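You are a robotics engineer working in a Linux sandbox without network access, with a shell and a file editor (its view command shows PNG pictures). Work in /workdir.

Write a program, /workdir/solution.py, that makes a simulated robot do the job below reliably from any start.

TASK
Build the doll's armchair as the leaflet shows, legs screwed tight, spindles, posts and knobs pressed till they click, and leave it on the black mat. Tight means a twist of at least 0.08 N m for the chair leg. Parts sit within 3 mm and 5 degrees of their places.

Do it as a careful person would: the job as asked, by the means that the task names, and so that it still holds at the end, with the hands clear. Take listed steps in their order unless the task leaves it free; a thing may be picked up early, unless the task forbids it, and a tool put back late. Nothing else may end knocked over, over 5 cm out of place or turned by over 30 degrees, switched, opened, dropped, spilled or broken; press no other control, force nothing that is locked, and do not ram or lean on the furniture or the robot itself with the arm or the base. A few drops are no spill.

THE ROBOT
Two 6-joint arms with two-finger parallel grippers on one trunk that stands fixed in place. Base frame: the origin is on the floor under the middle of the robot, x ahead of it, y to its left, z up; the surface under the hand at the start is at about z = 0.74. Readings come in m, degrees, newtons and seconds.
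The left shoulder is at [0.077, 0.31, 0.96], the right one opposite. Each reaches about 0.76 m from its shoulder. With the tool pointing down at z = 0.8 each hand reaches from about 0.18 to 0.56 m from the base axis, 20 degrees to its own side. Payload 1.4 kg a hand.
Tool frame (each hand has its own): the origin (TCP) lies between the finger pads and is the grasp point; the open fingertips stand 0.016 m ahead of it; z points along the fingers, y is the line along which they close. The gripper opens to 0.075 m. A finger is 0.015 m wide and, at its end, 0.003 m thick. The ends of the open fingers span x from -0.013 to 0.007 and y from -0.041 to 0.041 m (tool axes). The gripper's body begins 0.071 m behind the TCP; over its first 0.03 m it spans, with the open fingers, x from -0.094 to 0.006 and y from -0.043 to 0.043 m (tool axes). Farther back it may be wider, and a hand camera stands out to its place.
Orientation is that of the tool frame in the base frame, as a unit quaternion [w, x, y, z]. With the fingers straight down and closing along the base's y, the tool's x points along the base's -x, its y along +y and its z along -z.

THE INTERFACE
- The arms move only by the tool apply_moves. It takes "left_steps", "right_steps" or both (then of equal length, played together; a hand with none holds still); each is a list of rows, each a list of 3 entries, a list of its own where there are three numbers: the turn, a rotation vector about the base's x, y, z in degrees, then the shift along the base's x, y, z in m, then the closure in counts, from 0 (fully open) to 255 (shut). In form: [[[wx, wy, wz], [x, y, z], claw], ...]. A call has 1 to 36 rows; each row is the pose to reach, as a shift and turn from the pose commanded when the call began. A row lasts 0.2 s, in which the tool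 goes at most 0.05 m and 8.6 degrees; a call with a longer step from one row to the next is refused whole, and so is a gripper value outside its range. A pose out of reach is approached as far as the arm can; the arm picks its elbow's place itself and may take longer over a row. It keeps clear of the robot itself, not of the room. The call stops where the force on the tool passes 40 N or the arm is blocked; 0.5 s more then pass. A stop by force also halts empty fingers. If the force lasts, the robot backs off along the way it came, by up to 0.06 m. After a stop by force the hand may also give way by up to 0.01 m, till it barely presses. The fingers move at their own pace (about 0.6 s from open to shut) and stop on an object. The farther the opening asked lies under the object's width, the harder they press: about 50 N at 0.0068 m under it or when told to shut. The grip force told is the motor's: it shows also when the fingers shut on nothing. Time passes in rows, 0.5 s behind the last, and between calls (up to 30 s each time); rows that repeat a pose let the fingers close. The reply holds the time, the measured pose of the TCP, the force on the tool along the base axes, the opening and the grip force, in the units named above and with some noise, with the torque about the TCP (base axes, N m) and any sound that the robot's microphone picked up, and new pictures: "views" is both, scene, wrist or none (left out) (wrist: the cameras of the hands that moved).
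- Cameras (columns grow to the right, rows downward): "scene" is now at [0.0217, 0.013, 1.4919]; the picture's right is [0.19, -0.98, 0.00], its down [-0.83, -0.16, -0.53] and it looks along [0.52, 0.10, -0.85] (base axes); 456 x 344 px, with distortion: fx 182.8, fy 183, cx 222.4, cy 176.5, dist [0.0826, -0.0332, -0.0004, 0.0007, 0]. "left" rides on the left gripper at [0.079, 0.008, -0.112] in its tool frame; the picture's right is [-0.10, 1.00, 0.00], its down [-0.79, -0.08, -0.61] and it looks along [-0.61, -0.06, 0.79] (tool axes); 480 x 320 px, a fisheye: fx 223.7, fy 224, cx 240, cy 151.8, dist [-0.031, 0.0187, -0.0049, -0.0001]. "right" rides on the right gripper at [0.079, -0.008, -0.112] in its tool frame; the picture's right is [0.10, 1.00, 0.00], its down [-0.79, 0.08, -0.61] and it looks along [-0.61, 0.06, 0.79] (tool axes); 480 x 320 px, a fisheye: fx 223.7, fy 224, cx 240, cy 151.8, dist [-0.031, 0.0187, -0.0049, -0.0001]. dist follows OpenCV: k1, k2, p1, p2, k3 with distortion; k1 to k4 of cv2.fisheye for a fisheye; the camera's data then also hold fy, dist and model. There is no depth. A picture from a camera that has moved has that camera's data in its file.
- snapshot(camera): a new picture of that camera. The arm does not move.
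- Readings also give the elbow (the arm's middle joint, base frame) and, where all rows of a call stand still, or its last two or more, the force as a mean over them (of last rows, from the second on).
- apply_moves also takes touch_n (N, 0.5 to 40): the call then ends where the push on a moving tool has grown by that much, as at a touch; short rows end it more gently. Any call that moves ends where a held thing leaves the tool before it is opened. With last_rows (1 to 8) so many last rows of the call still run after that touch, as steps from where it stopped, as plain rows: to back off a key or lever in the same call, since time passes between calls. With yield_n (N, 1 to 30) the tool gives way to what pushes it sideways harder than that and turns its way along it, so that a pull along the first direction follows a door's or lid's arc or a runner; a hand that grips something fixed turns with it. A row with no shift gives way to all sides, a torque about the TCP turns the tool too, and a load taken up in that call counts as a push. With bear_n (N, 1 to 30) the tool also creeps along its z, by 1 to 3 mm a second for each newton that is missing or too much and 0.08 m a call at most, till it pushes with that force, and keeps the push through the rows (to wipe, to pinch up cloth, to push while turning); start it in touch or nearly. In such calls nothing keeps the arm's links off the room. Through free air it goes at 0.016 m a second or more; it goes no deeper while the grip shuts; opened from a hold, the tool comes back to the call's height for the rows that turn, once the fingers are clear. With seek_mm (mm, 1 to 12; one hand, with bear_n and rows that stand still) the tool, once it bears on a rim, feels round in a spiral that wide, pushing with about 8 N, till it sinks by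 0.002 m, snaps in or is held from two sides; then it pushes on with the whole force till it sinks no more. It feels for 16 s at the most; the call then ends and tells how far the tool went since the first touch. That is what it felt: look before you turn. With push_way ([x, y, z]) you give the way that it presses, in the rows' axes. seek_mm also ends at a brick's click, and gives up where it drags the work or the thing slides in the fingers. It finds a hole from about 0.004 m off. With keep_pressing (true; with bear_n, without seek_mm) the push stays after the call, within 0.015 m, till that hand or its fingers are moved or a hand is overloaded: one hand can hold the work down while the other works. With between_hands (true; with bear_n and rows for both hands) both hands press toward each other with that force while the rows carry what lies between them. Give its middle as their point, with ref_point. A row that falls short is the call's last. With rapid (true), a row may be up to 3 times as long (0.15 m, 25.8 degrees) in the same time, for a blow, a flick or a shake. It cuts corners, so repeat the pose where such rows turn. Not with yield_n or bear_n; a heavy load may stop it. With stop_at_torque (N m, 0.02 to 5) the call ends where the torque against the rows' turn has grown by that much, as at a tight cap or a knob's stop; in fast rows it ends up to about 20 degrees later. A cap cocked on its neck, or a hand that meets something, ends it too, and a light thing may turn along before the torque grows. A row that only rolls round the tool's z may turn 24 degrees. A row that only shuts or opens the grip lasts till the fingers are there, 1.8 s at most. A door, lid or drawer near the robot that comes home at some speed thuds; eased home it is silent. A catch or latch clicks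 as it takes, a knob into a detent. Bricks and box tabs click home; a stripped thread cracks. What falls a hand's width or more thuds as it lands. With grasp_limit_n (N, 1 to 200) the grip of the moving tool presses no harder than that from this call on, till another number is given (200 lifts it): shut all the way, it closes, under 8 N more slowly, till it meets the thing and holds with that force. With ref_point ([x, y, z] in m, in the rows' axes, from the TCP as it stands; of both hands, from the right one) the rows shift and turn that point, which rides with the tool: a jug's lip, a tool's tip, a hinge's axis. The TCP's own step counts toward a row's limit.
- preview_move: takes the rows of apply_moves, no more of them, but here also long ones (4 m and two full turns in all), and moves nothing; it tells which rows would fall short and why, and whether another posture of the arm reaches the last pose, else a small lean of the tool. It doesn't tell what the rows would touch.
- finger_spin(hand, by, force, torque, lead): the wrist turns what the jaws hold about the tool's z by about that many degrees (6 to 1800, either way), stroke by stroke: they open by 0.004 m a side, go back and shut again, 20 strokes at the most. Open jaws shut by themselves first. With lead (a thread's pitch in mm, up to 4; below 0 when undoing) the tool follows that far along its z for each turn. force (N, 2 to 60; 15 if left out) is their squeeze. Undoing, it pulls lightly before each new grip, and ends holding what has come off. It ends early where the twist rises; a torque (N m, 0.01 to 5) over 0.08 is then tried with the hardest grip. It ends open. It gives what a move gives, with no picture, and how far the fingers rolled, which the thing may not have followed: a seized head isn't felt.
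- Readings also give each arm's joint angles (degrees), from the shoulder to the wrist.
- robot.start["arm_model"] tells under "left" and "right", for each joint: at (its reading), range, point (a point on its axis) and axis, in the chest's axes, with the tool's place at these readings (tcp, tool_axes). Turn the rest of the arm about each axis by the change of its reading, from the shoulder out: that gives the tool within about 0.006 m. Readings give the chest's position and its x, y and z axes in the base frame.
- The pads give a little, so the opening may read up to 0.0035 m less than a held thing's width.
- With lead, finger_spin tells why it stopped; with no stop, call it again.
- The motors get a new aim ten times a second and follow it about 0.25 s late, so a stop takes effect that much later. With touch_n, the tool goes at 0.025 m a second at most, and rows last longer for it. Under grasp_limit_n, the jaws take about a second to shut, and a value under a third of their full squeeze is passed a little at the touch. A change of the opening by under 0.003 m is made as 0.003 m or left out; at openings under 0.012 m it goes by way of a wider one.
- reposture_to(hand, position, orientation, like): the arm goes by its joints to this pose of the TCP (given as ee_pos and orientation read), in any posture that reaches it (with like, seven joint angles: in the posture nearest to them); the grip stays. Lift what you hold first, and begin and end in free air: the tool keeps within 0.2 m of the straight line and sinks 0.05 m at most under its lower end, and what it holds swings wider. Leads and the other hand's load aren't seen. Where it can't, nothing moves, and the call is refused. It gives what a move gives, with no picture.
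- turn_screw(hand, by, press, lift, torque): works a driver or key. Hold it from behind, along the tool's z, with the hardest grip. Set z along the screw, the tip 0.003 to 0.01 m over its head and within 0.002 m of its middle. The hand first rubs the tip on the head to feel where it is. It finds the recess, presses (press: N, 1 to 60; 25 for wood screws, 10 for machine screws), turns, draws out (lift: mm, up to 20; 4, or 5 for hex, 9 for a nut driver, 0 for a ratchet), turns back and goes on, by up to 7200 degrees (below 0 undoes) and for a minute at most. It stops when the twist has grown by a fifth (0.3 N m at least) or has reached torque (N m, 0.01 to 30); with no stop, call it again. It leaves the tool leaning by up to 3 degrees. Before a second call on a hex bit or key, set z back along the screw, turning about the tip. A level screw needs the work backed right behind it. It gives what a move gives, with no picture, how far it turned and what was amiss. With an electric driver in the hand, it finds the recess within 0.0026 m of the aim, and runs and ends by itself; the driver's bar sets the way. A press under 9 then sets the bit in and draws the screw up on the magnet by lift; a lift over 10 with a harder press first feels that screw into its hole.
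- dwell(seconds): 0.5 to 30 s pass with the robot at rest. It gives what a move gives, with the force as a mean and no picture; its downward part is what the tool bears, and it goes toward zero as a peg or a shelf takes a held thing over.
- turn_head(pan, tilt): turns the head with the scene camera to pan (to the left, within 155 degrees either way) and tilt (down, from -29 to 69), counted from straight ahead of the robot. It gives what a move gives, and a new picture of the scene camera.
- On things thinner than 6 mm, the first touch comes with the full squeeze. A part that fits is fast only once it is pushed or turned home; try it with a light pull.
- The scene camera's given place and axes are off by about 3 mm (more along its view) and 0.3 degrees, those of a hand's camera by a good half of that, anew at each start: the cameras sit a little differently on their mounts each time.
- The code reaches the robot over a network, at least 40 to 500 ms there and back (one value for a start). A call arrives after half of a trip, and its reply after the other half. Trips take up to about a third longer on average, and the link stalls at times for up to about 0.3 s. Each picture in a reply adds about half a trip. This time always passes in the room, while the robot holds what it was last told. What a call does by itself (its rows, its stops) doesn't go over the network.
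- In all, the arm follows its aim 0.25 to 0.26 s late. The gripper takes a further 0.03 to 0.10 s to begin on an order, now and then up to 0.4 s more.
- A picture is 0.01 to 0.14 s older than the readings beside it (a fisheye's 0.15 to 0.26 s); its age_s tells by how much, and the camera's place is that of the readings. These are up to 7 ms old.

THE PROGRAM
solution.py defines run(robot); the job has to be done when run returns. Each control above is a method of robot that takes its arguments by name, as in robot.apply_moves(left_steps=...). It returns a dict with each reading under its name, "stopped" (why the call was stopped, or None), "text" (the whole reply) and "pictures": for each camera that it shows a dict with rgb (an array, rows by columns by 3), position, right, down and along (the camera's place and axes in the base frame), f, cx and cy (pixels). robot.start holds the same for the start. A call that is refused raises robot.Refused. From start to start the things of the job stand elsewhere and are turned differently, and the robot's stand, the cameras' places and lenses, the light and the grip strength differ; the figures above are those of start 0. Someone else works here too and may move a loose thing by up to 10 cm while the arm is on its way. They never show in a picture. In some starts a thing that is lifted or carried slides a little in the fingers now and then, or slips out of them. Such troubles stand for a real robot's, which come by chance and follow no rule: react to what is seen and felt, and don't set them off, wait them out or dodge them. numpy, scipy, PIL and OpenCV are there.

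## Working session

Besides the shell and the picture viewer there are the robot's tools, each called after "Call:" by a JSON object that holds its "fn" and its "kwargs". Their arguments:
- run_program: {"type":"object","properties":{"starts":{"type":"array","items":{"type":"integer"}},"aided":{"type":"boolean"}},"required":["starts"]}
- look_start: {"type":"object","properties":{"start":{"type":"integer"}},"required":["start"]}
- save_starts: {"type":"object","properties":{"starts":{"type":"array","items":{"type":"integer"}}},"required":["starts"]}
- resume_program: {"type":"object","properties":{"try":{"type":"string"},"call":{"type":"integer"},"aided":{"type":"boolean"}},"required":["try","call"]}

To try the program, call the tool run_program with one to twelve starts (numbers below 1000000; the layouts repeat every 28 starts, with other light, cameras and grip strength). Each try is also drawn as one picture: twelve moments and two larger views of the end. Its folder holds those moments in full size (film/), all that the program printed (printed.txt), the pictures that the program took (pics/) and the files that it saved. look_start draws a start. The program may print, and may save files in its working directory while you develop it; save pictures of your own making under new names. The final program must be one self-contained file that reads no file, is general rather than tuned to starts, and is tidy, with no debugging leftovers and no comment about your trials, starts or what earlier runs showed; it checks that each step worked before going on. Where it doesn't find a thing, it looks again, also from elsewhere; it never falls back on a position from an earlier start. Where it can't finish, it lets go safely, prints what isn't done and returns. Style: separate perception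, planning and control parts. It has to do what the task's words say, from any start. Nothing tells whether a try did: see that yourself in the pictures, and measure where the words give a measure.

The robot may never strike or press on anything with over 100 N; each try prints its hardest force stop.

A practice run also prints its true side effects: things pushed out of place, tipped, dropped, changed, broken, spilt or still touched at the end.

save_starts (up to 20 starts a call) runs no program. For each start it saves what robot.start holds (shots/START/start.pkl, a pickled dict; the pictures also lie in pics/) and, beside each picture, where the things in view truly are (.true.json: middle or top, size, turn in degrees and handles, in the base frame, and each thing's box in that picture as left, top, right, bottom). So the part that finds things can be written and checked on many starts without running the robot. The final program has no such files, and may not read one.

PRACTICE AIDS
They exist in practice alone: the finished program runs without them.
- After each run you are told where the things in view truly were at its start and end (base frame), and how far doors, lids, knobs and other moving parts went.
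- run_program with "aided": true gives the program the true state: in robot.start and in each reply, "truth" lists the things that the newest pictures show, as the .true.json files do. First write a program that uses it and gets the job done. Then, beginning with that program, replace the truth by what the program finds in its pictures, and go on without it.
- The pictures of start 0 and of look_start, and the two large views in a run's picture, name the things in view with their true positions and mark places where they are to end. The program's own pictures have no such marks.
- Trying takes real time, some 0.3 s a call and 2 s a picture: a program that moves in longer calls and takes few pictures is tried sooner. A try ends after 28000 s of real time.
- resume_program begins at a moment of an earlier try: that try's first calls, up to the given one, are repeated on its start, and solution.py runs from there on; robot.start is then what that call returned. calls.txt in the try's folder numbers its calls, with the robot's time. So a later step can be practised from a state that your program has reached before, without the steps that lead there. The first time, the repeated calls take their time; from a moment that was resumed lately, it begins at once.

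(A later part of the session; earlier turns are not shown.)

```bash
cd /workdir; sed -n 1,175p runs/011_start17/printed.txt | cut -c1-210
```

```text
[13 25s w32] look 0.90/1096 | l  r[ 0.26 -1.2  -2.46] t[ 5.5 -2.5 -3.6] | seat 0.86 r[-0.04 -0.    0.46] t[-2.2 -0.3  0. ]
[15 28s w35] look 0.89/1067 | l  r[-0.38  0.02  0.28] t[0.7 0.4 1.6] | seat 0.85 r[-0.16 -0.01  0.11] t[ 0.   0.1 -0. ]
[18 38s w44] look 0.90/1195 | r  r[-0.36 -1.17  2.12] t[ 3.3  3.7 -4.8] | seat 0.86 r[ 0.09  0.04 -0.  ] t[-0.4  0.1 -0.2]
[20 41s w48] look 0.92/938 | r  r[ 0.1   0.21 -0.26] t[2.2 0.6 0.3] | seat 0.87 r[-0.01  0.07 -0.02] t[ 0.1 -0.1 -0.3]
[21 47s w53] CHECKPOINT surveyed
[24 55s w61] look 0.90/569 | l  r[ 0.62  0.32 -0.3 ] t[-1.3  3.3 -3.7] | leg 0.87 r[ 0.16 -0.13  0.  ] t[-0.1 -0.1 -0.2]
[25 58s w64] left [0.5661 0.1069 0.8253] q [-27.  47.  82.  15.  29. -30.] lag [ 0.1  0.9 -0.6 -0.7  0.4 -0. ] F [-1.5  1.  -0.3] M [-0.05  0.    0.01] w 41.2 miss [1.5 2.2 2.3] [ 0.2 -0.3  0.1]
[26 58s w66] look 0.91/630 | l  r[ 0.18 -0.08  0.03] t[-0.2  1.2  0.7] | leg 0.87 r[-0.05  0.15  0.  ] t[ 0.2 -0.2  0.2]
[27 62s w69] left [0.585  0.1104 0.8063] q [-26.  52.  77.  15.  28. -29.] lag [ 0.1  0.9 -0.5 -0.8 -0.3 -0.1] F [-4.3  2.1  0.8] M [0.   0.03 0.01] w 41.2 miss [1.5 0.8 2.1] [-0.1 -0.1 -0.2]
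[30 67s w78] left [0.5821 0.111  0.8337] q [-26.  50.  75.  20.  28. -30.] lag [-0.3 -1.1 -0.7  0.3  0.3 -0.6] F [ 0.2 -0.2 -2.5] M [ 0.   -0.01  0.  ] w 21.4 miss [-2.5  1.2 -5.9] [0.4 0.8 0.1]
[31 67s w79] look 0.90/680 | l  r[-0.01  0.23 -0.  ] t[ 0.   0.7 -0.6] | leg 0.84 r[-0.51  1.74 -0.01] t[-0.5 -0.6  0.9]
[35 76s w102] look 0.85/901 0.84/1276 | l  r[-0.52 -0.04  0.5 ] t[ 3.1  0.5 -1.3] | r  r[ 0.26  0.12 -0.26] t[-0.7 -1.  -3.5] | leg 0.73 r[-0.1  -1.2   0.01] t[ 0.5 -0.  -0.2] | seat 0.76 r[ 0.03 -0.07 -0.47] t
[36 81s w109] left [ 0.5333 -0.1321  0.8323] q [-42.  66.  46.  23.  -3.   5.] lag [ 0.2  1.   0.2 -0.6 -0.2 -0.7] F [0.1 0.1 0.9] M [ 0.09 -0.01  0.02] w 21.4 miss [-1.   0.6 -1.8] [-0.1  0.3 -0.2]
[38 81s w114] look 0.86/909 0.85/1260 | l  r[-0.05 -0.08 -0.09] t[-0.   0.1 -0. ] | r  r[ 0.06  0.03 -0.02] t[ 0.2 -0.1 -0. ] | leg 0.75 r[-0.05 -0.28  0.  ] t[ 0.2 -0.  -0. ] | seat 0.77 r[ 0.   -0.03  0.14] t
[43 90s w129] left [ 0.5343 -0.1324  0.8222] q [-42.  67.  46.  22.  -3.   5.] lag [ 0.2  1.1  0.1 -0.4 -0.2 -0.4] F [ 0.4 -2.5  0.5] M [0.21 0.08 0.03] w 21.4 miss [-0.   0.5  0.2] [-0.3  0.1 -0. ]
[44 91s w132] left [ 0.5354 -0.1333  0.8217] q [-42.  67.  45.  22.  -3.   5.] lag [-0.5  0.8 -0.  -1.2  0.6  0.1] F [ 3.1 -3.   3.4] M [ 0.    0.21 -0.01] w 21.4 miss [ 1.  -0.3  2.6] [-0.1 -0.1  0. ]
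[46 99s w142] left [ 0.5086 -0.1021  0.8527] q [-41.  53.  66.  17.  -3.   6.] lag [ 0.1 -0.5 -0.4 -0.2 -0.1 -0.4] F [ 5.1 -6.  -0.5] M [0.05 0.01 0.02] w 41.4 miss [ 0.   4.1 -4.9] [ 0.7 -0.1 -0.2]
[50 117s w170] look 0.88/700 | r  r[ 0.25  0.06 -0.09] t[2.  0.3 0.9] | seat 0.79 r[ 0.06  0.01 -0.39] t[ 0.3 -0.3 -0.4]
[51 121s w174] right [ 0.5361 -0.1363  0.8231] q [ 19.  58.  54.  55.   6. -26.] lag [ 0.3  1.2 -1.3  0.2  0.3  0.3] F [-3.5 -1.6  0.4] M [0.   0.03 0.  ] w 39.1 miss [ 0.5 -0.6  0.1] [ 0.2 -0.3 -0.2]
[52 121s w176] look 0.84/714 | r  r[ 0.12 -0.18  0.15] t[-0.3  0.1  0.2] | seat 0.78 r[ 0.03 -0.05  0.11] t[-0.3 -0.1 -0.2]
[56 131s w197] right [ 0.5376 -0.1351  0.8232] q [ 19.  67.  35.  83. -15. 108.] lag [0.3 0.3 0.1 0.1 1.5 1.1] F [2.1 0.8 2.5] M [-0.14  0.31  0.04] w 21.4 miss [ 1.  -2.8  0.1] [-0.9  0.   0.6]
[60 141s w212] right [ 0.5355 -0.1363  0.8234] q [ 19.  58.  53.  56.   6. -27.] lag [-0.4  1.  -1.1  0.8  0.8 -0.6] F [-7.5 -2.4 -0.4] M [ 0.   -0.03 -0.03] w 39.6 miss [ 0.4 -0.6  0.6] [-0.1 -0.1 -0.2]
[61 141s w213] look 0.86/709 | r  r[ 0.04  0.13 -0.11] t[ 0.6  0.4 -0.1] | seat 0.80 r[0.01 0.03 0.39] t[ 1.2  1.2 -0.1]
[65 151s w234] right [ 0.5367 -0.1347  0.8228] q [ 19.  68.  35.  83. -15. 108.] lag [ 0.1  0.2  0.2 -0.2  1.1  1.1] F [-8.1 -3.3  1.7] M [-0.08  0.1   0.05] w 21.4 miss [-0.7 -0.8 -0.1] [-0.5  0.4  0.8]
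[69 161s w247] right [ 0.5365 -0.1381  0.8234] q [ 19.  58.  53.  56.   6. -27.] lag [-0.3  1.1 -1.3  1.   0.8 -0.5] F [-1.  -0.1 -0.3] M [-0.02 -0.02 -0.06] w 39.6 miss [ 0.6 -0.8  1. ] [-0.  -0.2 -0.1]
[70 161s w248] look 0.85/713 | r  r[-0.01  0.05  0.01] t[ 0.3 -0.1  0.2] | seat 0.77 r[-0.01  0.03  0.58] t[ 0.4  0.2 -0.1]
[74 171s w271] right [ 0.5367 -0.1363  0.8226] q [ 19.  68.  34.  84. -15. 108.] lag [ 0.2 -0.6  1.8 -1.3  1.3  0.7] F [-6.3 -2.4  1.6] M [-0.14  0.06  0.06] w 21.4 miss [-0.3 -1.6  0. ] [-0.8  0.6  0.3]
[78 181s w283] right [ 0.5357 -0.1394  0.822 ] q [ 19.  58.  54.  55.   6. -27.] lag [-0.4  1.4 -2.2  1.6  1.  -0.5] F [-10.5  -3.4  -0.4] M [-0.04 -0.11 -0.06] w 39.3 miss [ 0.1 -1.3 -0.2] [-0.2 -0.3 -0.1]
[79 181s w285] look 0.86/715 | r  r[-0.05  0.02 -0.09] t[-0.4  0.  -0.4] | seat 0.79 r[-0.   -0.01  0.47] t[ 0.6  0.8 -0. ]
[83 192s w312] right [ 0.5364 -0.1374  0.8222] q [ 19.  67.  36.  82. -15. 108.] lag [ 0.2  0.5 -0.3  0.1  1.1  0.8] F [-6.  -2.6  0.9] M [-0.19  0.24  0.03] w 21.4 miss [-0.8 -1.5  0. ] [-0.5  0.4  0.4]
[87 202s w325] right [ 0.5365 -0.1395  0.822 ] q [ 19.  58.  54.  55.   6. -27.] lag [-0.4  1.3 -1.8  1.5  0.9 -0.5] F [-0.2  0.9  0.9] M [-0.06 -0.04 -0.03] w 39.3 miss [ 0.8 -0.2  0.1] [-0.  -0.3 -0. ]
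[88 202s w326] look 0.86/718 | r  r[0.04 0.03 0.05] t[ 0.4 -0.1  0.4] | seat 0.78 r[-0.   -0.03  0.9 ] t[ 1.   0.3 -0. ]
[92 212s w354] right [ 0.5363 -0.1389  0.8208] q [ 19.  67.  36.  82. -15. 108.] lag [ 0.2  0.4 -0.3  0.2  1.2  0.6] F [-8.3 -4.4  1.1] M [-0.06  0.    0.06] w 21.4 miss [-0.9 -1.8 -1.1] [-0.6  0.5  0.1]
[96 222s w368] right [ 0.536  -0.1409  0.8219] q [ 18.  58.  54.  56.   6. -27.] lag [-0.4  1.  -1.2  0.9  0.9 -0.4] F [-7.7 -3.2 -0.4] M [-0.02 -0.06 -0.06] w 39.3 miss [ 0.3 -0.3  0.4] [-0.1  0.   0.1]
[97 222s w370] look 0.86/720 | r  r[ 0.02 -0.02  0.03] t[-0.  -0.  -0.1] | seat 0.79 r[ 0.  -0.   0.7] t[ 1.   0.8 -0. ]
[101 232s w398] right [ 0.5361 -0.1402  0.8214] q [ 18.  67.  37.  82. -15. 108.] lag [ 0.2  0.4 -0.2 -0.   1.1  0.8] F [-5.8 -2.8  1. ] M [-0.18  0.26  0.04] w 21.4 miss [-1.2 -1.5 -0.1] [-0.5  0.6  0.4]
[105 241s w412] right [ 0.5353 -0.1415  0.8211] q [ 18.  58.  55.  55.   7. -28.] lag [-0.4  1.3 -1.8  1.3  0.4 -0.2] F [-6.3 -1.7 -1.1] M [-0.08 -0.05 -0.05] w 39.3 miss [-0.5  0.6 -0. ] [0.3 0.  0.3]
[106 241s w414] look 0.85/724 | r  r[ 0.06  0.05 -0.01] t[0.  0.2 0.2] | seat 0.76 r[0.01 0.01 0.62] t[ 0.2 -0.1  0. ]
[110 249s w431] right [ 0.535  -0.1418  0.8203] q [18. 58. 55. 55. -6. 21.] lag [ 0.   0.5 -0.4  0.3 -0.4  0.9] F [-4.6 -1.6  5.5] M [ 0.04 -0.18  0.07] w 21.4 miss [ 0.2 -0.8 -0.8] [-0.2  0.4  0.3]
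[111 249s w433] look 0.90/1200 | r  r[-0.44 -0.24 -0.02] t[-0.6  1.  -1. ] | seat 0.89 r[-0.04  0.03  0.06] t[-0.4 -0.5  0.1]
[112 251s w438] right [ 0.5358 -0.1397  0.8217] q [18. 58. 54. 56. -9. 33.] lag [ 0.2  1.  -1.2  1.1 -0.4  0.6] F [-6.3 -2.8  5.9] M [ 0.06 -0.06  0.06] w 21.4 miss [1.4 0.4 0.7] [ 0.  -0.2  0.1]
[113 251s w441] look 0.87/1206 | r  r[0.02 0.26 0.12] t[ 0.3 -0.7  0.3] | seat 0.85 r[-0.01 -0.01 -0.15] t[ 0.2 -0.1  0.1]
[114 254s w447] right [ 0.5357 -0.1393  0.8217] q [ 18.  59.  52.  60. -11.  45.] lag [ 0.2  0.9 -1.   0.9 -0.5  0.7] F [1.4 1.1 6. ] M [ 0.08 -0.07  0.04] w 21.4 miss [0.7 0.2 0.7] [0.  0.  0.2]
[115 254s w449] look 0.82/1115 | r  r[-0.01  0.09  0.  ] t[-0.3 -0.5  0.4] | seat 0.88 r[-0.02 -0.02 -0.03] t[ 0.3 -0.1  0. ]
[116 256s w454] right [ 0.5359 -0.1393  0.8211] q [ 19.  60.  49.  64. -13.  57.] lag [ 0.2  0.7 -0.6  0.5 -0.4  0.6] F [-6.  -2.6  4.6] M [ 0.16 -0.18  0.05] w 21.4 miss [ 0.4 -0.2  0.1] [-0.1  0.2  0.1]
[117 256s w456] look 0.83/913 | r  r[-0.08  0.1   0.08] t[-0.2 -0.  -0.3] | seat 0.86 r[ 0.01 -0.02 -0.05] t[ 0.  -0.1 -0. ]
[118 258s w462] right [ 0.5363 -0.1391  0.8214] q [ 19.  62.  46.  68. -15.  69.] lag [ 0.3  0.6 -0.3  0.4 -0.5  0.8] F [-6.7 -4.1  4.2] M [ 0.11 -0.26  0.03] w 21.4 miss [ 0.3 -0.4  0.4] [-0.   0.3  0.2]
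[119 258s w464] look 0.88/659 | r  r[-0.15  0.02 -0.04] t[-0.1 -0.  -0. ] | seat 0.86 r[ 0.   -0.07  0.07] t[0.2 0.1 0.1]
[120 261s w469] right [ 0.5365 -0.1388  0.8211] q [ 19.  64.  42.  74. -15.  82.] lag [ 0.2  0.2  0.4 -0.2 -0.5  0.7] F [-6.5 -3.   5.2] M [ 0.09 -0.09  0.02] w 21.4 miss [ 0.  -0.1  0.3] [-0.1  0.5  0.2]
[121 261s w471] look 0.87/603 | r  r[-0.31 -0.07  0.07] t[-0.1 -0.2 -0.4] | seat 0.88 r[-0.02  0.03  0.06] t[-0.1  0.1  0.1]
[122 263s w477] right [ 0.5364 -0.1387  0.8214] q [ 19.  66.  39.  78. -15.  94.] lag [ 0.2  1.3 -1.6  1.2  0.1  0.6] F [-3.9 -2.5  5.9] M [-0.04  0.2   0.01] w 21.4 miss [-0.3 -0.1  0.6] [-0.   0.   0.1]
[123 263s w480] look 0.87/551 | r  r[-0.04  0.09  0.03] t[ 0.1  0.2 -0.2] | seat 0.87 r[-0.04  0.03 -0.08] t[-0.2 -0.   0. ]
[124 266s w485] right [ 0.5369 -0.1387  0.8214] q [ 19.  69.  33.  84. -15. 107.] lag [0.2 0.4 0.1 0.1 0.8 0.8] F [-7.7 -2.6  5.3] M [ 0.05 -0.27  0.06] w 21.4 miss [-0.1 -0.1  0.6] [-0.1  0.3  0.3]
[125 266s w487] look 0.91/472 | r  r[-0.15  0.19  0.11] t[0.1 0.3 0. ] | seat 0.90 r[-0.05 -0.07 -0.02] t[ 0.  -0.1 -0. ]
[129 276s w502] right [ 0.5352 -0.1419  0.8202] q [ 18.  58.  55.  55.   6. -27.] lag [-0.5  1.1 -1.4  1.   0.8 -0.6] F [-4.6 -1.5 -0.3] M [-0.01 -0.01 -0.06] w 39.3 miss [-0.4 -0.1 -0.2] [-0.1  0.1 -0.2]
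[130 276s w503] look 0.85/733 | r  r[-0.09  0.05 -0.07] t[0.8 0.3 0.7] | seat 0.78 r[ 0.09 -0.01  0.11] t[ 0.   0.4 -0.2]
[133 280s w511] look 0.84/764 | r  r[ 0.17 -0.12  0.04] t[-0.3 -0.5 -0.7] | seat 0.74 r[ 0.06 -0.07  0.04] t[-0.4 -0.3  0. ]
[134 282s w516] right [ 0.534  -0.1424  0.8189] q [ 18.  57.  56.  53.   3. -16.] lag [-0.1 -0.4  0.  -0.2 -0.5  0.7] F [5.7 1.6 6.4] M [0.   0.06 0.06] w 21.4 miss [-0.9 -0.6 -1.5] [-0.   0.2  0.2]
[135 282s w518] look 0.84/850 | r  r[ 0.07 -0.16  0.05] t[-0.6 -0.1 -0.1] | seat 0.79 r[0.03 0.01 0.06] t[-0.2 -0.1 -0.1]
[136 284s w523] right [ 0.534  -0.1415  0.8191] q [18. 57. 57. 52.  0. -4.] lag [ 0.2 -0.4  0.  -0.1 -0.4  0.8] F [4.8 1.7 5.9] M [0.03 0.01 0.07] w 21.4 miss [-0.5 -0.2 -1.4] [-0.1  0.1  0.4]
[137 284s w526] look 0.85/940 | r  r[-0.09 -0.03  0.08] t[-0.3 -0.2  0. ] | seat 0.79 r[ 0.03  0.06 -0.08] t[-0.  -0.1  0. ]
[138 286s w531] right [ 0.5346 -0.1407  0.8195] q [19. 57. 57. 53. -3.  8.] lag [ 0.2 -0.1 -1.6  1.4 -0.4  0.6] F [-5.7 -2.8  1.4] M [ 0.09 -0.11  0.05] w 21.4 miss [ 0.2  0.  -0.9] [ 0.  -0.   0.2]
[139 286s w533] look 0.85/1135 | r  r[ 0.01  0.22 -0.08] t[ 0.5 -0.2  0.4] | seat 0.78 r[ 0.02  0.   -0.1 ] t[ 0.3 -0.2  0.2]
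[140 288s w538] right [ 0.534  -0.14    0.8189] q [19. 57. 56. 54. -6. 19.] lag [ 0.2  1.  -1.6  1.2 -0.6  0.6] F [ 0.2 -0.7  5.8] M [ 0.1  -0.01  0.1 ] w 21.4 miss [-0.8  0.  -1.3] [0.1 0.2 0.2]
[141 288s w540] look 0.90/1188 | r  r[ 0.12  0.06 -0.04] t[-0.2 -0.4  0.1] | seat 0.88 r[-0.03  0.02  0.01] t[-0.1  0.2  0. ]
[142 291s w545] right [ 0.5343 -0.1397  0.8191] q [19. 58. 54. 56. -9. 31.] lag [ 0.2  0.8 -1.1  0.8 -0.5  0.6] F [-2.2 -1.9  5.5] M [0.08 0.02 0.07] w 21.4 miss [-0.4  0.1 -1.3] [-0.   0.3  0.1]
[143 291s w547] look 0.88/1227 | r  r[0.   0.01 0.  ] t[ 0.  -0.   0.2] | seat 0.85 r[-0.05 -0.01 -0.  ] t[ 0.  -0.1 -0. ]
[144 293s w552] right [ 0.5345 -0.1391  0.8188] q [ 19.  59.  52.  59. -11.  43.] lag [ 0.2  0.6 -0.8  0.7 -0.6  0.8] F [-5.8 -3.2  4.3] M [ 0.07 -0.09  0.05] w 21.4 miss [-0.4  0.2 -1.7] [0.  0.5 0.4]
[145 293s w553] look 0.84/1136 | r  r[ 0.02  0.03 -0.01] t[-0.3 -0.1 -0. ] | seat 0.87 r[ 0.01 -0.03  0.  ] t[ 0.3 -0.   0. ]
[146 295s w558] right [ 0.5349 -0.1389  0.8191] q [ 19.  60.  50.  63. -13.  55.] lag [ 0.2  0.7 -0.8  0.7 -0.6  0.7] F [-0.9 -0.6  4.6] M [ 0.11 -0.06  0.1 ] w 21.4 miss [-0.5  0.  -1.2] [0.1 0.5 0.2]
[147 295s w560] look 0.85/956 | r  r[0.11 0.09 0.08] t[0.1 0.3 0.1] | seat 0.86 r[-0.    0.01  0.01] t[-0.1 -0.2 -0.2]
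[148 298s w565] right [ 0.5356 -0.1383  0.819 ] q [ 19.  62.  47.  67. -14.  67.] lag [ 0.2  0.6 -0.8  0.7 -0.6  0.6] F [ 2.5 -0.6  3.9] M [ 0.18 -0.21  0.04] w 21.4 miss [-0.   0.2 -1.5] [0.1 0.4 0.1]
[149 298s w567] look 0.86/696 | r  r[0.04 0.05 0.01] t[0.  0.  0.1] | seat 0.87 r[ 0.02 -0.05 -0.04] t[0.2 0.1 0. ]
[150 300s w572] right [ 0.5362 -0.1381  0.8187] q [ 19.  63.  44.  72. -15.  80.] lag [ 0.2  0.7 -1.1  1.  -0.6  0.5] F [-5.8 -3.3  5.2] M [ 0.04 -0.07  0.06] w 21.4 miss [-0.   0.3 -1.7] [ 0.1  0.2 -0. ]
[151 300s w574] look 0.90/600 | r  r[-0.15 -0.01 -0.14] t[ 0.4 -0.5 -0.5] | seat 0.85 r[-0.03  0.04  0.11] t[-0.1  0.1  0.1]
[152 303s w579] right [ 0.5363 -0.1374  0.8192] q [ 19.  66.  40.  77. -15.  92.] lag [ 0.2  0.6 -0.7  0.8 -0.4  1.1] F [-4.3 -2.   3.9] M [ 0.12 -0.22  0.1 ] w 21.4 miss [-0.1  0.9 -1.2] [0.2 0.3 0.6]
[153 303s w581] look 0.87/560 | r  r[-0.05 -0.06  0.09] t[ 0.  -0.1  0. ] | seat 0.84 r[-0.07 -0.01 -0.05] t[-0.2 -0.  -0. ]
[154 305s w586] right [ 0.5363 -0.1375  0.8191] q [ 19.  67.  36.  82. -15. 104.] lag [ 0.2  1.1 -1.8  1.5  0.7  1.3] F [-2.6 -2.9  3.6] M [-0.09 -0.1   0.12] w 21.4 miss [-0.3  0.6 -1.4] [0.1 0.1 0.8]
[155 305s w588] look 0.89/479 | r  r[-0.04  0.12 -0.02] t[-0.   0.3  0.2] | seat 0.90 r[-0.04  0.03 -0.01] t[-0.1  0.1  0.1]
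[159 316s w600] right [ 0.5351 -0.1415  0.8208] q [ 18.  57.  55.  55.   6. -27.] lag [-0.4  1.2 -1.4  1.   0.6 -0.4] F [ 3.4  1.5 -0.1] M [-0.1   0.05 -0.07] w 39.3 miss [-0.2  0.1  0.7] [0.2 0.1 0.1]
[160 316s w601] look 0.86/737 | r  r[-0.    0.05 -0.08] t[0.8 0.1 0.7] | seat 0.79 r[0.05 0.01 0.38] t[-0.2  0.1 -0.2]
[163 319s w608] look 0.85/768 | r  r[ 0.01 -0.09 -0.  ] t[-0.7  0.1 -0.9] | seat 0.76 r[ 0.04 -0.05 -0.05] t[-0.2  0.   0.1]
[164 321s w612] right [ 0.5341 -0.1417  0.8193] q [ 18.  57.  57.  52.   4. -17.] lag [ 0.2 -0.  -0.5  0.3 -0.9  2.2] F [4.9 1.9 6.7] M [0.1  0.1  0.31] w 21.4 miss [-0.1 -0.  -0.7] [ 0.2 -0.2  1.8]
[165 321s w614] look 0.83/850 | r  r[ 0.08 -0.16 -0.03] t[-0.4 -0.3 -0.3] | seat 0.76 r[ 0.03 -0.02  0.08] t[-0.  -0.2 -0.1]
[166 323s w619] right [ 0.533  -0.1423  0.8197] q [19. 57. 57. 52.  0. -6.] lag [ 0.2  0.9 -1.4  0.2 -0.6  2.4] F [4.2 0.8 6.6] M [-0.04  0.06  0.33] w 21.4 miss [-0.9 -1.2 -0.4] [-0.4  0.   1.9]
[167 323s w621] look 0.85/929 | r  r[-0.09  0.01 -0.14] t[-0.7  1.1  0.2] | seat 0.77 r[ 0.05  0.01 10.22] t[11.4 -9.7 -0. ]
[170 330s w630] right [ 0.5164 -0.1461  0.8824] q [19. 50. 56. 61.  0. -5.] lag [-0.2 -0.7 -1.5  1.  -0.1 -0.2] F [-1.8 -0.7 -2.3] M [ 0.05 -0.02 -0.02] w 39.6 miss [-1.2 -0.4 -3.2] [-0.3  0.5 -0.2]
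[170 330s w630] chair r[-178.52   22.76    0.27] t[494.2 -63.5 742.6] -14.52998812192961
[170 330s w630] CHECKPOINT leg
[173 337s w639] look 0.91/505 | l  r[ 0.14  0.1  -0.12] t[-0.   0.8 -1. ] | leg 0.86 r[ 0.18 -0.   -0.  ] t[-0.  -0.1 -0.1]
[174 340s w641] left [0.5652 0.1608 0.8248] q [-21.  43.  91.   8.  25. -25.] lag [ 0.3  1.  -0.6 -0.8 -0.6  0.2] F [-3.6  0.7  0.9] M [0.01 0.01 0.06] w 41.4 miss [ 0.5 -0.   1.7] [-0.1 -0.2  0. ]
[175 340s w643] look 0.90/553 | l  r[0.25 0.02 0.09] t[ 0.3 -0.7  0.2] | leg 0.93 r[-0.05  0.23  0.  ] t[ 0.3 -0.3  0.1]
[176 343s w646] left [0.5851 0.166  0.8054] q [-20.  48.  86.   8.  24. -24.] lag [ 0.2  0.9 -0.2 -1.2 -0.3  0.1] F [-4.2  0.7  1. ] M [0.   0.04 0.08] w 41.4 miss [1.5 0.3 1.3] [-0.2 -0.  -0.1]
[178 347s w652] left [0.5844 0.1675 0.8359] q [-19.  45.  83.  15.  24. -24.] lag [ 0.2 -1.2 -0.4  0.  -0.3 -0. ] F [ 0.1 -0.1 -2.3] M [-0.02 -0.07  0.03] w 21.4 miss [-1.6  1.9 -5.1] [0.3 0.8 0.1]
[179 347s w654] look 0.86/584 | l  r[0.03 0.27 0.06] t[ 0.3 -0.1 -0.3] | leg 0.81 r[ 0.59  0.97 -0.01] t[0.  0.5 0.8]
[183 356s w673] look 0.87/744 0.86/690 | l  r[-0.03 -0.09  0.06] t[-0.2  0.1  0.5] | r  r[ 0.08 -0.09 -0.12] t[-0.4 -0.6 -0.1] | leg 0.80 r[-0.03 -0.01 -0.  ] t[-0.2 -0.   0. ] | seat 0.83 r[-0.   -0.05  0.33] 
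[184 359s w677] left [ 0.5646 -0.0151  0.8351] q [-32.  52.  72.  11.   0.  -0.] lag [-0.   1.1  0.5 -1.1 -0.3 -0.7] F [ 0.2 -0.8  2.4] M [ 0.05  0.05 -0.03] w 21.4 miss [-2.  -0.1 -0.4] [ 0.1  0.3 -0.2]
[186 359s w680] look 0.86/787 0.84/689 | l  r[0.17 0.02 0.  ] t[ 0.8 -0.9  0. ] | r  r[-0.   -0.01 -0.  ] t[ 0.1  0.1 -0.1] | leg 0.78 r[-0.02  0.02 -0.  ] t[-0.1 -0.   0. ] | seat 0.80 r[0.01 0.03 0.  ] t[-0.1
[191 367s w694] left [ 0.5658 -0.0154  0.8241] q [-32.  53.  73.   9.   1.  -0.] lag [-0.5  1.3  0.1 -0.4  0.9 -0.5] F [0.7 0.3 1.9] M [0.01 0.   0.  ] w 21.4 miss [-0.7 -0.2  0.7] [-0.3 -0.1 -0.2]
[192 369s w697] left [ 0.5668 -0.0155  0.8223] q [-32.  54.  73.   9.   1.  -0.] lag [-0.5  1.1 -0.5  0.1  0.7 -0.4] F [-4.4  2.3  0.6] M [-0.05  0.07 -0.05] w 21.4 miss [ 0.3 -0.4  1.8] [-0.2 -0.1 -0.1]
[194 374s w703] left [0.5342 0.0043 0.8556] q [-32.  42.  85.   8.   1.  -0.] lag [-0.4 -1.   0.7 -0.6  0.2 -0.5] F [ 3.9 -1.7 -1.9] M [-0.01  0.06  0.  ] w 41.4 miss [-0.3  0.4 -3.1] [0.2 0.1 0.1]
[198 389s w724] look 0.87/735 | l  r[-0.16 -0.16  0.1 ] t[-0.6 -0.5  0.9] | seat 0.82 r[-0.02 -0.02 -0.22] t[-0.3 -0.4 -0.1]
[199 393s w728] left [ 0.5655 -0.0168  0.8231] q [-39.  67.  43.  40.  35. -42.] lag [ 0.3  1.  -0.3 -1.1 -0.5  0.1] F [-9.6  8.   0.5] M [-0.01 -0.02  0.07] w 41.4 miss [ 1.  -0.5  1.7] [-0.1 -0.1 -0. ]
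[200 393s w730] look 0.88/749 | l  r[ 0.22 -0.06 -0.21] t[-0.9 -1.   0.1] | seat 0.85 r[-0.06 -0.04 -0.03] t[ 0.4 -0.2  0.1]
[207 411s w764] left [ 0.5679 -0.0119  0.8201] q [-24.  73.  31.  51. -38.  53.] lag [ 0.3  0.8 -0.3  0.4 -0.6  0.2] F [-6.8  0.9  1.5] M [0.03 0.05 0.08] w 21.4 miss [-0.1 -0.1 -1.1] [0.1 0.1 0. ]
[211 426s w782] left [ 0.564  -0.0151  0.8211] q [-39.  66.  45.  40.  35. -41.] lag [-0.5  1.5 -1.5  1.   0.6 -1.2] F [-3.6  3.7  0.5] M [ 0.    0.06 -0.05] w 39.3 miss [-0.9  1.1  0.1] [ 0.2  0.1 -0.2]
[212 426s w784] look 0.88/763 | l  r[-0.15  0.05  0.09] t[-0.1  1.3  0.1] | seat 0.84 r[-0.01  0.04 -0.89] t[-1.3 -0.8 -0. ]
[216 441s w814] left [ 0.5661 -0.0099  0.8195] q [-24.  72.  32.  51. -38.  54.] lag [ 0.3  0.1  1.1 -0.7 -0.5 -0.5] F [-9.8  3.  -0.3] M [-0.12 -0.14  0.08] w 21.4 miss [-0.  -0.3 -1.5] [ 0.2  0.1 -0.5]
[220 455s w832] left [ 0.5625 -0.0134  0.8198] q [-39.  66.  45.  40.  35. -42.] lag [-0.5  0.8 -0.3  0.   0.5 -0.8] F [-10.2  10.4   0.9] M [-0.05 -0.01 -0.04] w 39.6 miss [-0.5  0.6 -1. ] [0.3 0.2 0.1]
[221 455s w834] look 0.88/773 | l  r[-0.02 -0.06 -0.08] t[-0.  -0.1  0.1] | seat 0.86 r[-0.01 -0.04 -0.59] t[-0.8 -0.5  0. ]
[225 470s w864] left [ 0.5651 -0.0081  0.8183] q [-24.  70.  37.  47. -38.  53.] lag [ 0.4  1.5 -2.1  1.7 -1.   0.2] F [-6.9  1.8  1.6] M [0.08 0.05 0.02] w 21.4 miss [ 0.1  0.  -2.4] [ 0.2 -0.3  0.2]
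[229 484s w882] left [ 0.5617 -0.0121  0.8196] q [-38.  65.  47.  39.  34. -42.] lag [-0.5  0.9 -0.3  0.1  0.8 -0.8] F [-8.6  7.9  0. ] M [-0.02 -0.03 -0.04] w 39.3 miss [-0.2  0.5 -0.8] [ 0.1  0.3 -0. ]
[230 484s w884] look 0.88/770 | l  r[-0.08 -0.    0.1 ] t[-0.   0.3 -0.2] | seat 0.85 r[-0.01  0.01 -0.51] t[-0.2 -0.5  0.1]
[234 498s w915] left [ 0.5643 -0.0068  0.8188] q [-24.  70.  37.  48. -38.  53.] lag [ 0.4  1.  -0.9  0.6 -0.7  0. ] F [ 2.  -0.9  2.5] M [ 0.12 -0.01  0.03] w 21.4 miss [-0.2  0.1 -1.6] [ 0.2 -0.1 -0. ]
[238 512s w933] left [ 0.5608 -0.0114  0.8205] q [-38.  64.  48.  37.  34. -42.] lag [-0.5  1.2 -0.9  0.5  0.7 -0.9] F [-4.8  5.1  0.8] M [-0.04  0.02 -0.06] w 39.6 miss [-0.6  0.   0.4] [-0.   0.1 -0.1]
[239 512s w934] look 0.88/773 | l  r[0.11 0.03 0.02] t[-0.   0.   0.5] | seat 0.85 r[ 0.03 -0.04 -0.43] t[-0.4 -0.2 -0. ]
[243 526s w970] left [ 0.5643 -0.0067  0.8189] q [-24.  70.  37.  48. -38.  54.] lag [ 0.4  0.4  0.4 -0.2 -0.6 -0.2] F [-6.7  2.8  1.3] M [-0.02 -0.05  0.05] w 21.4 miss [ 0.6 -0.5 -1.2] [ 0.1 -0.1 -0.2]
[247 541s w986] left [ 0.5596 -0.01    0.8192] q [-38.  64.  49.  38.  34. -42.] lag [-0.5  1.  -0.5 -0.   0.8 -0.9] F [-8.8  8.6  0. ] M [-0.07 -0.04 -0.06] w 39.6 miss [-1.   0.7 -0.6] [ 0.2  0.4 -0.1]
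[248 541s w988] look 0.88/775 | l  r[-0.08 -0.08 -0.12] t[-0.3 -0.2  0.1] | seat 0.85 r[-0.03 -0.   -0.05] t[-0.5 -0.5 -0. ]
[252 555s w1022] left [ 0.5634 -0.0054  0.8181] q [-24.  69.  40.  46. -38.  53.] lag [ 0.4  1.4 -1.6  1.2 -0.8  0.4] F [-6.2  1.1  1.4] M [-0.06  0.02  0.04] w 21.4 miss [ 0.   0.1 -1.7] [ 0.2 -0.1  0.3]
[256 569s w1040] left [ 0.5597 -0.0102  0.8195] q [-38.  64.  50.  37.  35. -42.] lag [-0.4  1.1 -0.8  0.4  0.5 -0.9] F [-8.4  8.3  0.5] M [-0.02 -0.07 -0.05] w 39.3 miss [-0.5 -0.2 -0. ] [ 0.1 -0.1 -0. ]
[257 569s w1043] look 0.87/776 | l  r[-0.07  0.06  0.03] t[ 0.3  0.6 -0.1] | seat 0.85 r[ 0.02 -0.02 -0.41] t[-0.1 -0.1  0. ]
[261 583s w1080] left [ 0.5634 -0.0052  0.818 ] q [-24.  69.  40.  46. -38.  53.] lag [ 0.4  1.2 -1.2  1.  -0.7  0.2] F [-11.    3.8   1.9] M [-0.01 -0.06  0.11] w 21.4 miss [ 0.4 -0.3 -1.5] [ 0.  -0.2  0.1]
[265 597s w1099] left [ 0.5598 -0.0095  0.8195] q [-38.  64.  50.  37.  34. -41.] lag [-0.4  1.1 -0.7  0.3  0.6 -1. ] F [0.2 1.2 0.5] M [-0.01  0.02 -0.04] w 39.6 miss [-0.1 -0.1  0.2] [ 0.1 -0.  -0.1]
[266 597s w1100] look 0.88/778 | l  r[ 0.02  0.04 -0.  ] t[ 0.1 -0.3  0.3] | seat 0.84 r[ 0.01  0.03 -0.1 ] t[-0.2 -0.2 -0. ]
[270 612s w1136] left [ 0.5624 -0.0047  0.8181] q [-24.  69.  41.  46. -38.  53.] lag [ 0.4  1.4 -1.7  1.2 -0.6  0.1] F [-6.4  0.8  1.3] M [-0.02  0.04  0.07] w 21.4 miss [-0.3 -0.2 -1.2] [-0.1 -0.2 -0. ]
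[274 625s w1153] left [ 0.5591 -0.0086  0.8184] q [-38.  63.  51.  36.  35. -41.] lag [-0.4  1.2 -1.   0.5  0.6 -1.2] F [-9.2  7.9  0.1] M [-0.02  0.01 -0.07] w 39.6 miss [-0.5  0.4 -0.6] [ 0.2  0.  -0.2]
[275 625s w1155] look 0.88/783 | l  r[ 0.01  0.03 -0.  ] t[ 0.  -0.3 -0.4] | seat 0.85 r[-0.01 -0.01 -0.4 ] t[-0.3 -0.4  0.1]
[278 634s w1176] left [ 0.5589 -0.0045  0.8159] q [-29.  53.  74.  10. -11.  13.] lag [ 0.3  0.9 -1.   0.6 -0.5  0. ] F [-4.   2.4  4.3] M [-0.07 -0.06  0.07] w 21.4 miss [-1.   0.1 -3. ] [ 0.1  0.2 -0.1]
[279 634s w1179] look 0.85/827 | l  r[-0.06 -0.58 -0.04] t[-2.6  0.6 -1.1] | seat 0.75 r[-0.03  0.06  0.3 ] t[0.2 0.2 0.2]
[280 637s w1185] left [ 0.5608 -0.0045  0.8184] q [-27.  55.  70.  15. -21.  23.] lag [ 0.3  1.3 -1.3  1.1 -0.5  0.4] F [-3.7  1.2  3.9] M [0.03 0.12 0.11] w 21.4 miss [-0.1  0.2 -0.4] [-0.2 -0.1  0.3]
[281 637s w1187] look 0.84/820 | l  r[-0.01 -0.03  0.09] t[ 0.3 -0.1 -0.3] | seat 0.79 r[0.02 0.08 0.12] t[-0.2 -0.2  0.1]
[282 640s w1193] left [ 0.5615 -0.0043  0.8175] q [-26.  59.  61.  25. -29.  35.] lag [ 0.3  1.1 -1.   0.8 -0.5  0.2] F [-9.6  3.7  5.8] M [-0.01 -0.05  0.09] w 21.4 miss [ 0.   0.  -1.3] [-0.1 -0.   0.1]
[283 640s w1196] look 0.79/798 | l  r[-0.06 -0.09 -0.06] t[-0.4 -0.1 -0.9] | seat 0.78 r[ 0.01 -0.02 -0.07] t[ 0.   0.2 -0.1]
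[284 644s w1203] left [ 0.5625 -0.004   0.8179] q [-24.  66.  47.  40. -36.  48.] lag [ 0.3  1.3 -1.4  1.1 -0.7  0.6] F [-6.5  1.2  4.9] M [-0.04 -0.01  0.08] w 21.4 miss [ 0.4  0.2 -0.9] [-0.  -0.   0.5]
[285 644s w1205] look 0.80/757 | l  r[-0.16 -0.16 -0.03] t[-0.1 -0.5 -0.6] | seat 0.74 r[-0.02  0.01 -0.01] t[-0.1  0.3  0. ]
[289 658s w1223] left [ 0.5587 -0.009   0.8181] q [-38.  63.  52.  35.  35. -42.] lag [-0.4  1.3 -1.3  0.9  0.6 -1. ] F [-5.3  5.7  0.5] M [-0.02 -0.02 -0.04] w 39.6 miss [-0.3 -0.2 -0.4] [-0.1 -0.2 -0. ]
[290 658s w1224] look 0.88/780 | l  r[-0.03 -0.15 -0.04] t[-0.2  0.2  0.7] | seat 0.85 r[ 0.01 -0.03 -0.17] t[-0.1 -1.  -0.1]
[293 661s w1232] look 0.87/769 | l  r[ 0.04 -0.17 -0.14] t[-1.  -0.1  0.3] | seat 0.83 r[-0.01 -0.05  0.19] t[ 0.   0.2 -0.1]
[294 664s w1240] left [ 0.5583 -0.007   0.8162] q [-37.  58.  63.  23.  27. -29.] lag [ 0.4 -1.   1.  -1.4 -0.8  0.5] F [ 1.1 -2.6  4.3] M [-0.19 -0.18  0.1 ] w 21.4 miss [-0.8  0.4 -2.4] [0.1 0.3 0.4]
[295 664s w1242] look 0.84/817 | l  r[ 0.07 -0.27  0.01] t[-1.1 -0.4 -0.7] | seat 0.79 r[ 0.01 -0.04  0.07] t[-0.3 -0.  -0.1]
[296 668s w1248] left [ 0.5583 -0.0065  0.8172] q [-35.  54.  71.  14.  18. -18.] lag [ 0.4 -0.7  0.5 -0.9 -0.7  0.1] F [ 3.7 -2.9  5.1] M [-0.02  0.1   0.05] w 21.4 miss [-0.6  0.1 -1.5] [0.1 0.  0.1]
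[297 668s w1250] look 0.86/880 | l  r[-0.06 -0.13 -0.05] t[-0.4  0.   0. ] | seat 0.82 r[ 0.05 -0.03  0.08] t[ 0.  -0.1  0. ]
[298 670s w1256] left [ 0.5586 -0.0054  0.8169] q [-33.  53.  75.  10.   9.  -7.] lag [ 0.3 -0.6  0.2 -0.5 -0.5  0.1] F [ 5.9 -4.8  4. ] M [0.12 0.09 0.07] w 21.4 miss [-0.6  0.6 -1.8] [-0.1  0.   0. ]
[299 670s w1258] look 0.80/999 | l  r[-0.03 -0.01  0.13] t[-0.5 -0.3 -0.1] | seat 0.80 r[-0.01  0.03 -0.  ] t[ 0.1 -0.   0. ]
[300 673s w1264] left [ 0.5591 -0.0048  0.817 ] q [-31.  52.  76.   8.  -1.   3.] lag [ 0.3 -0.6  0.2 -0.6 -0.6  0.1] F [ 4.1 -2.7  3. ] M [0.14 0.07 0.06] w 21.4 miss [-0.6  0.6 -1.7] [0.1 0.  0. ]
[301 673s w1266] look 0.86/910 | l  r[-0.02 -0.12 -0.09] t[-0.6  0.   0.1] | seat 0.80 r[-0.08  0.01 -0.1 ] t[0.1 0.1 0.1]
[302 676s w1272] left [ 0.5598 -0.0046  0.8174] q [-29.  53.  74.  11. -11.  13.] lag [ 0.4  1.  -0.8  0.4 -0.7 -0. ] F [-5.6  2.3  3.4] M [-0.16 -0.18  0.08] w 21.4 miss [-0.3  0.1 -1.1] [ 0.2  0.  -0. ]
[303 676s w1274] look 0.87/834 | l  r[ 0.05  0.08 -0.09] t[0.1 0.5 0.2] | seat 0.77 r[-0.02  0.05 -0.11] t[ 0.2 -0.1  0.2]
[304 678s w1280] left [ 0.5606 -0.0038  0.8169] q [-27.  55.  69.  16. -20.  24.] lag [ 0.4  1.  -0.8  0.4 -0.9  0.3] F [-4.7  2.3  5.6] M [-0.12 -0.07  0.07] w 21.4 miss [-0.1  0.2 -1.5] [0.3 0.1 0.3]
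[305 678s w1282] look 0.83/822 | l  r[-0.09 -0.15  0.05] t[-0.  -0.  -0.4] | seat 0.78 r[0.02 0.05 0.08] t[-0.2 -0.1  0. ]
[306 681s w1289] left [ 0.5612 -0.0034  0.8167] q [-26.  59.  61.  25. -29.  35.] lag [ 0.4  1.1 -1.2  0.9 -0.9  0.2] F [-5.3  1.4  4.7] M [-0.16 -0.11  0.05] w 21.4 miss [-0.1  0.3 -1.7] [ 0.2 -0.1  0.2]
[307 681s w1291] look 0.78/805 | l  r[-0.03  0.01 -0.  ] t[-0.3  0.1 -0.4] | seat 0.77 r[ 0.03 -0.03 -0.11] t[ 0.   0.1 -0. ]
[308 685s w1300] left [ 0.5622 -0.0031  0.8166] q [-24.  66.  46.  41. -36.  50.] lag [ 0.3  0.6 -0.  -0.1 -0.6 -0.4] F [-8.6  2.5  5. ] M [-0.08 -0.13  0.09] w 21.4 miss [ 0.3  0.3 -1.8] [ 0.3 -0.  -0.3]
[309 685s w1302] look 0.80/748 | l  r[-0.14 -0.09 -0.02] t[-0.2 -0.3 -0.5] | seat 0.75 r[ 0.   -0.01  0.09] t[-0.1 -0.   0.1]
[313 699s w1321] left [ 0.5589 -0.0092  0.8187] q [-38.  63.  51.  35.  34. -42.] lag [-0.4  1.2 -0.9  0.5  0.7 -0.6] F [-1.2  2.2 -0.7] M [-0.02  0.02 -0.04] w 39.3 miss [-0.2 -1.3  0.5] [-0.4 -0.1  0.1]
[314 699s w1323] look 0.89/777 | l  r[-0.02 -0.08 -0.  ] t[0.2 0.2 1. ] | seat 0.85 r[ 0.02  0.02 -0.11] t[ 0.2 -0.  -0.2]
[317 702s w1330] look 0.87/770 | l  r[ 0.07 -0.09 -0.14] t[-1.1 -0.1 -0.4] | seat 0.83 r[ 0.02 -0.08  0.15] t[ 0.1  0.2 -0. ]
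[318 706s w1339] left [ 0.5585 -0.007   0.8171] q [-37.  57.  64.  22.  27. -29.] lag [ 0.3 -0.4 -0.  -0.5 -0.4 -0. ] F [ 4.4 -4.8  5.2] M [0.01 0.05 0.06] w 21.4 miss [-0.8  0.5 -1.3] [-0.   0.  -0.1]
[319 706s w1341] look 0.85/819 | l  r[ 0.12 -0.25  0.  ] t[-0.7 -0.5 -0.3] | seat 0.80 r[0.01 0.   0.1 ] t[-0.4  0.  -0.1]
[320 708s w1348] left [ 0.5587 -0.0069  0.817 ] q [-35.  54.  71.  14.  18. -18.] lag [ 0.3 -0.7  0.5 -0.9 -0.4  0.2] F [ 0.6 -1.   4. ] M [-0.03  0.05  0.08] w 21.4 miss [-0.4 -0.  -1.4] [-0.1  0.1 -0. ]
[321 708s w1349] look 0.86/878 | l  r[-0.11 -0.08 -0.01] t[-0.6  0.1 -0.4] | seat 0.81 r[ 0.02 -0.02  0.08] t[ 0. -0. -0.]
[322 711s w1355] left [ 0.5589 -0.0059  0.8169] q [-33.  53.  75.  10.   9.  -7.] lag [ 0.3 -0.6  0.3 -0.6 -0.5  0.1] F [-2.2  1.1  4.5] M [-0.04  0.01  0.09] w 21.4 miss [-0.4  0.3 -1.6] [-0.1  0.   0. ]
[323 711s w1357] look 0.80/987 | l  r[-0.   -0.05 -0.05] t[-0.7 -0.1 -0.4] | seat 0.79 r[-0.01  0.01  0.03] t[ 0.1 -0.1  0. ]
[324 714s w1363] left [ 0.5595 -0.0052  0.8177] q [-31.  52.  76.   9.  -1.   3.] lag [ 0.3 -0.6  0.5 -0.9 -0.4  0.1] F [ 1.5 -1.8  4. ] M [-0.04 -0.02  0.09] w 21.4 miss [-0.3  0.3 -0.8] [-0.1  0.1 -0.1]
[325 714s w1365] look 0.85/908 | l  r[-0.02 -0.11  0.02] t[-0.1  0.1  0.2] | seat 0.81 r[-0.06  0.03 -0.05] t[0.1 0.  0.1]
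[326 716s w1372] left [ 0.5602 -0.0047  0.8178] q [-29.  53.  73.  11. -11.  13.] lag [ 0.3  1.  -0.6  0.2 -0.5 -0.1] F [-4.7  0.7  4.3] M [-0.06 -0.1   0.11] w 21.4 miss [-0.1  0.2 -0.6] [ 0.2  0.1 -0.2]
[327 716s w1374] look 0.85/829 | l  r[-0.    0.04 -0.14] t[0.1 0.2 0.2] | seat 0.75 r[-0.03  0.04 -0.14] t[0.2 0.  0.1]
[328 719s w1380] left [ 0.5609 -0.0043  0.8172] q [-27.  55.  69.  16. -20.  24.] lag [ 0.4  1.1 -0.9  0.6 -0.8  0.4] F [-5.6  2.1  5. ] M [-0.05 -0.08  0.16] w 21.4 miss [-0.1  0.1 -1.1] [0.1 0.1 0.3]
[329 719s w1382] look 0.83/818 | l  r[0.03 0.05 0.1 ] t[-0.1  0.  -0.4] | seat 0.79 r[0.01 0.06 0.18] t[-0.2 -0.2  0.1]
[330 722s w1388] left [ 0.5616 -0.0037  0.8173] q [-26.  60.  60.  27. -29.  36.] lag [ 0.4  0.8 -0.2 -0.2 -0.8  0.2] F [-5.7  2.2  5.6] M [ 0.03 -0.13  0.2 ] w 21.4 miss [ 0.   0.3 -0.9] [0.4 0.3 0.2]
[331 722s w1390] look 0.77/802 | l  r[-0.1   0.05 -0.01] t[-0.1 -0.1 -0.2] | seat 0.75 r[ 0.01 -0.05 -0.04] t[ 0.   0.1 -0. ]
[332 726s w1399] left [ 0.5625 -0.0024  0.8173] q [-24.  66.  46.  41. -36.  49.] lag [ 0.3  1.1 -0.7  0.2 -1.1  0.5] F [-5.9  1.1  5.9] M [ 0.01 -0.13  0.22] w 21.4 miss [ 0.2  1.5 -0.9] [0.5 0.2 0.6]
[333 726s w1401] look 0.82/725 | l  r[-0.19 -0.04  0.02] t[-0.3 -0.3 -0.1] | seat 0.77 r[ 0.03 -0.    7.09] t[-7.5 -8.4 -0. ]
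[336 733s w1409] left [0.554  0.0352 0.8508] q [-21.  58.  53.  45. -37.  53.] lag [ 0.3 -0.8  0.3  0.2 -0.7 -0.1] F [ 2.  -1.2 -0.3] M [ 0.02 -0.03  0.08] w 39.3 miss [-2.4  1.5 -4.8] [ 0.5  0.6 -0.1]
```

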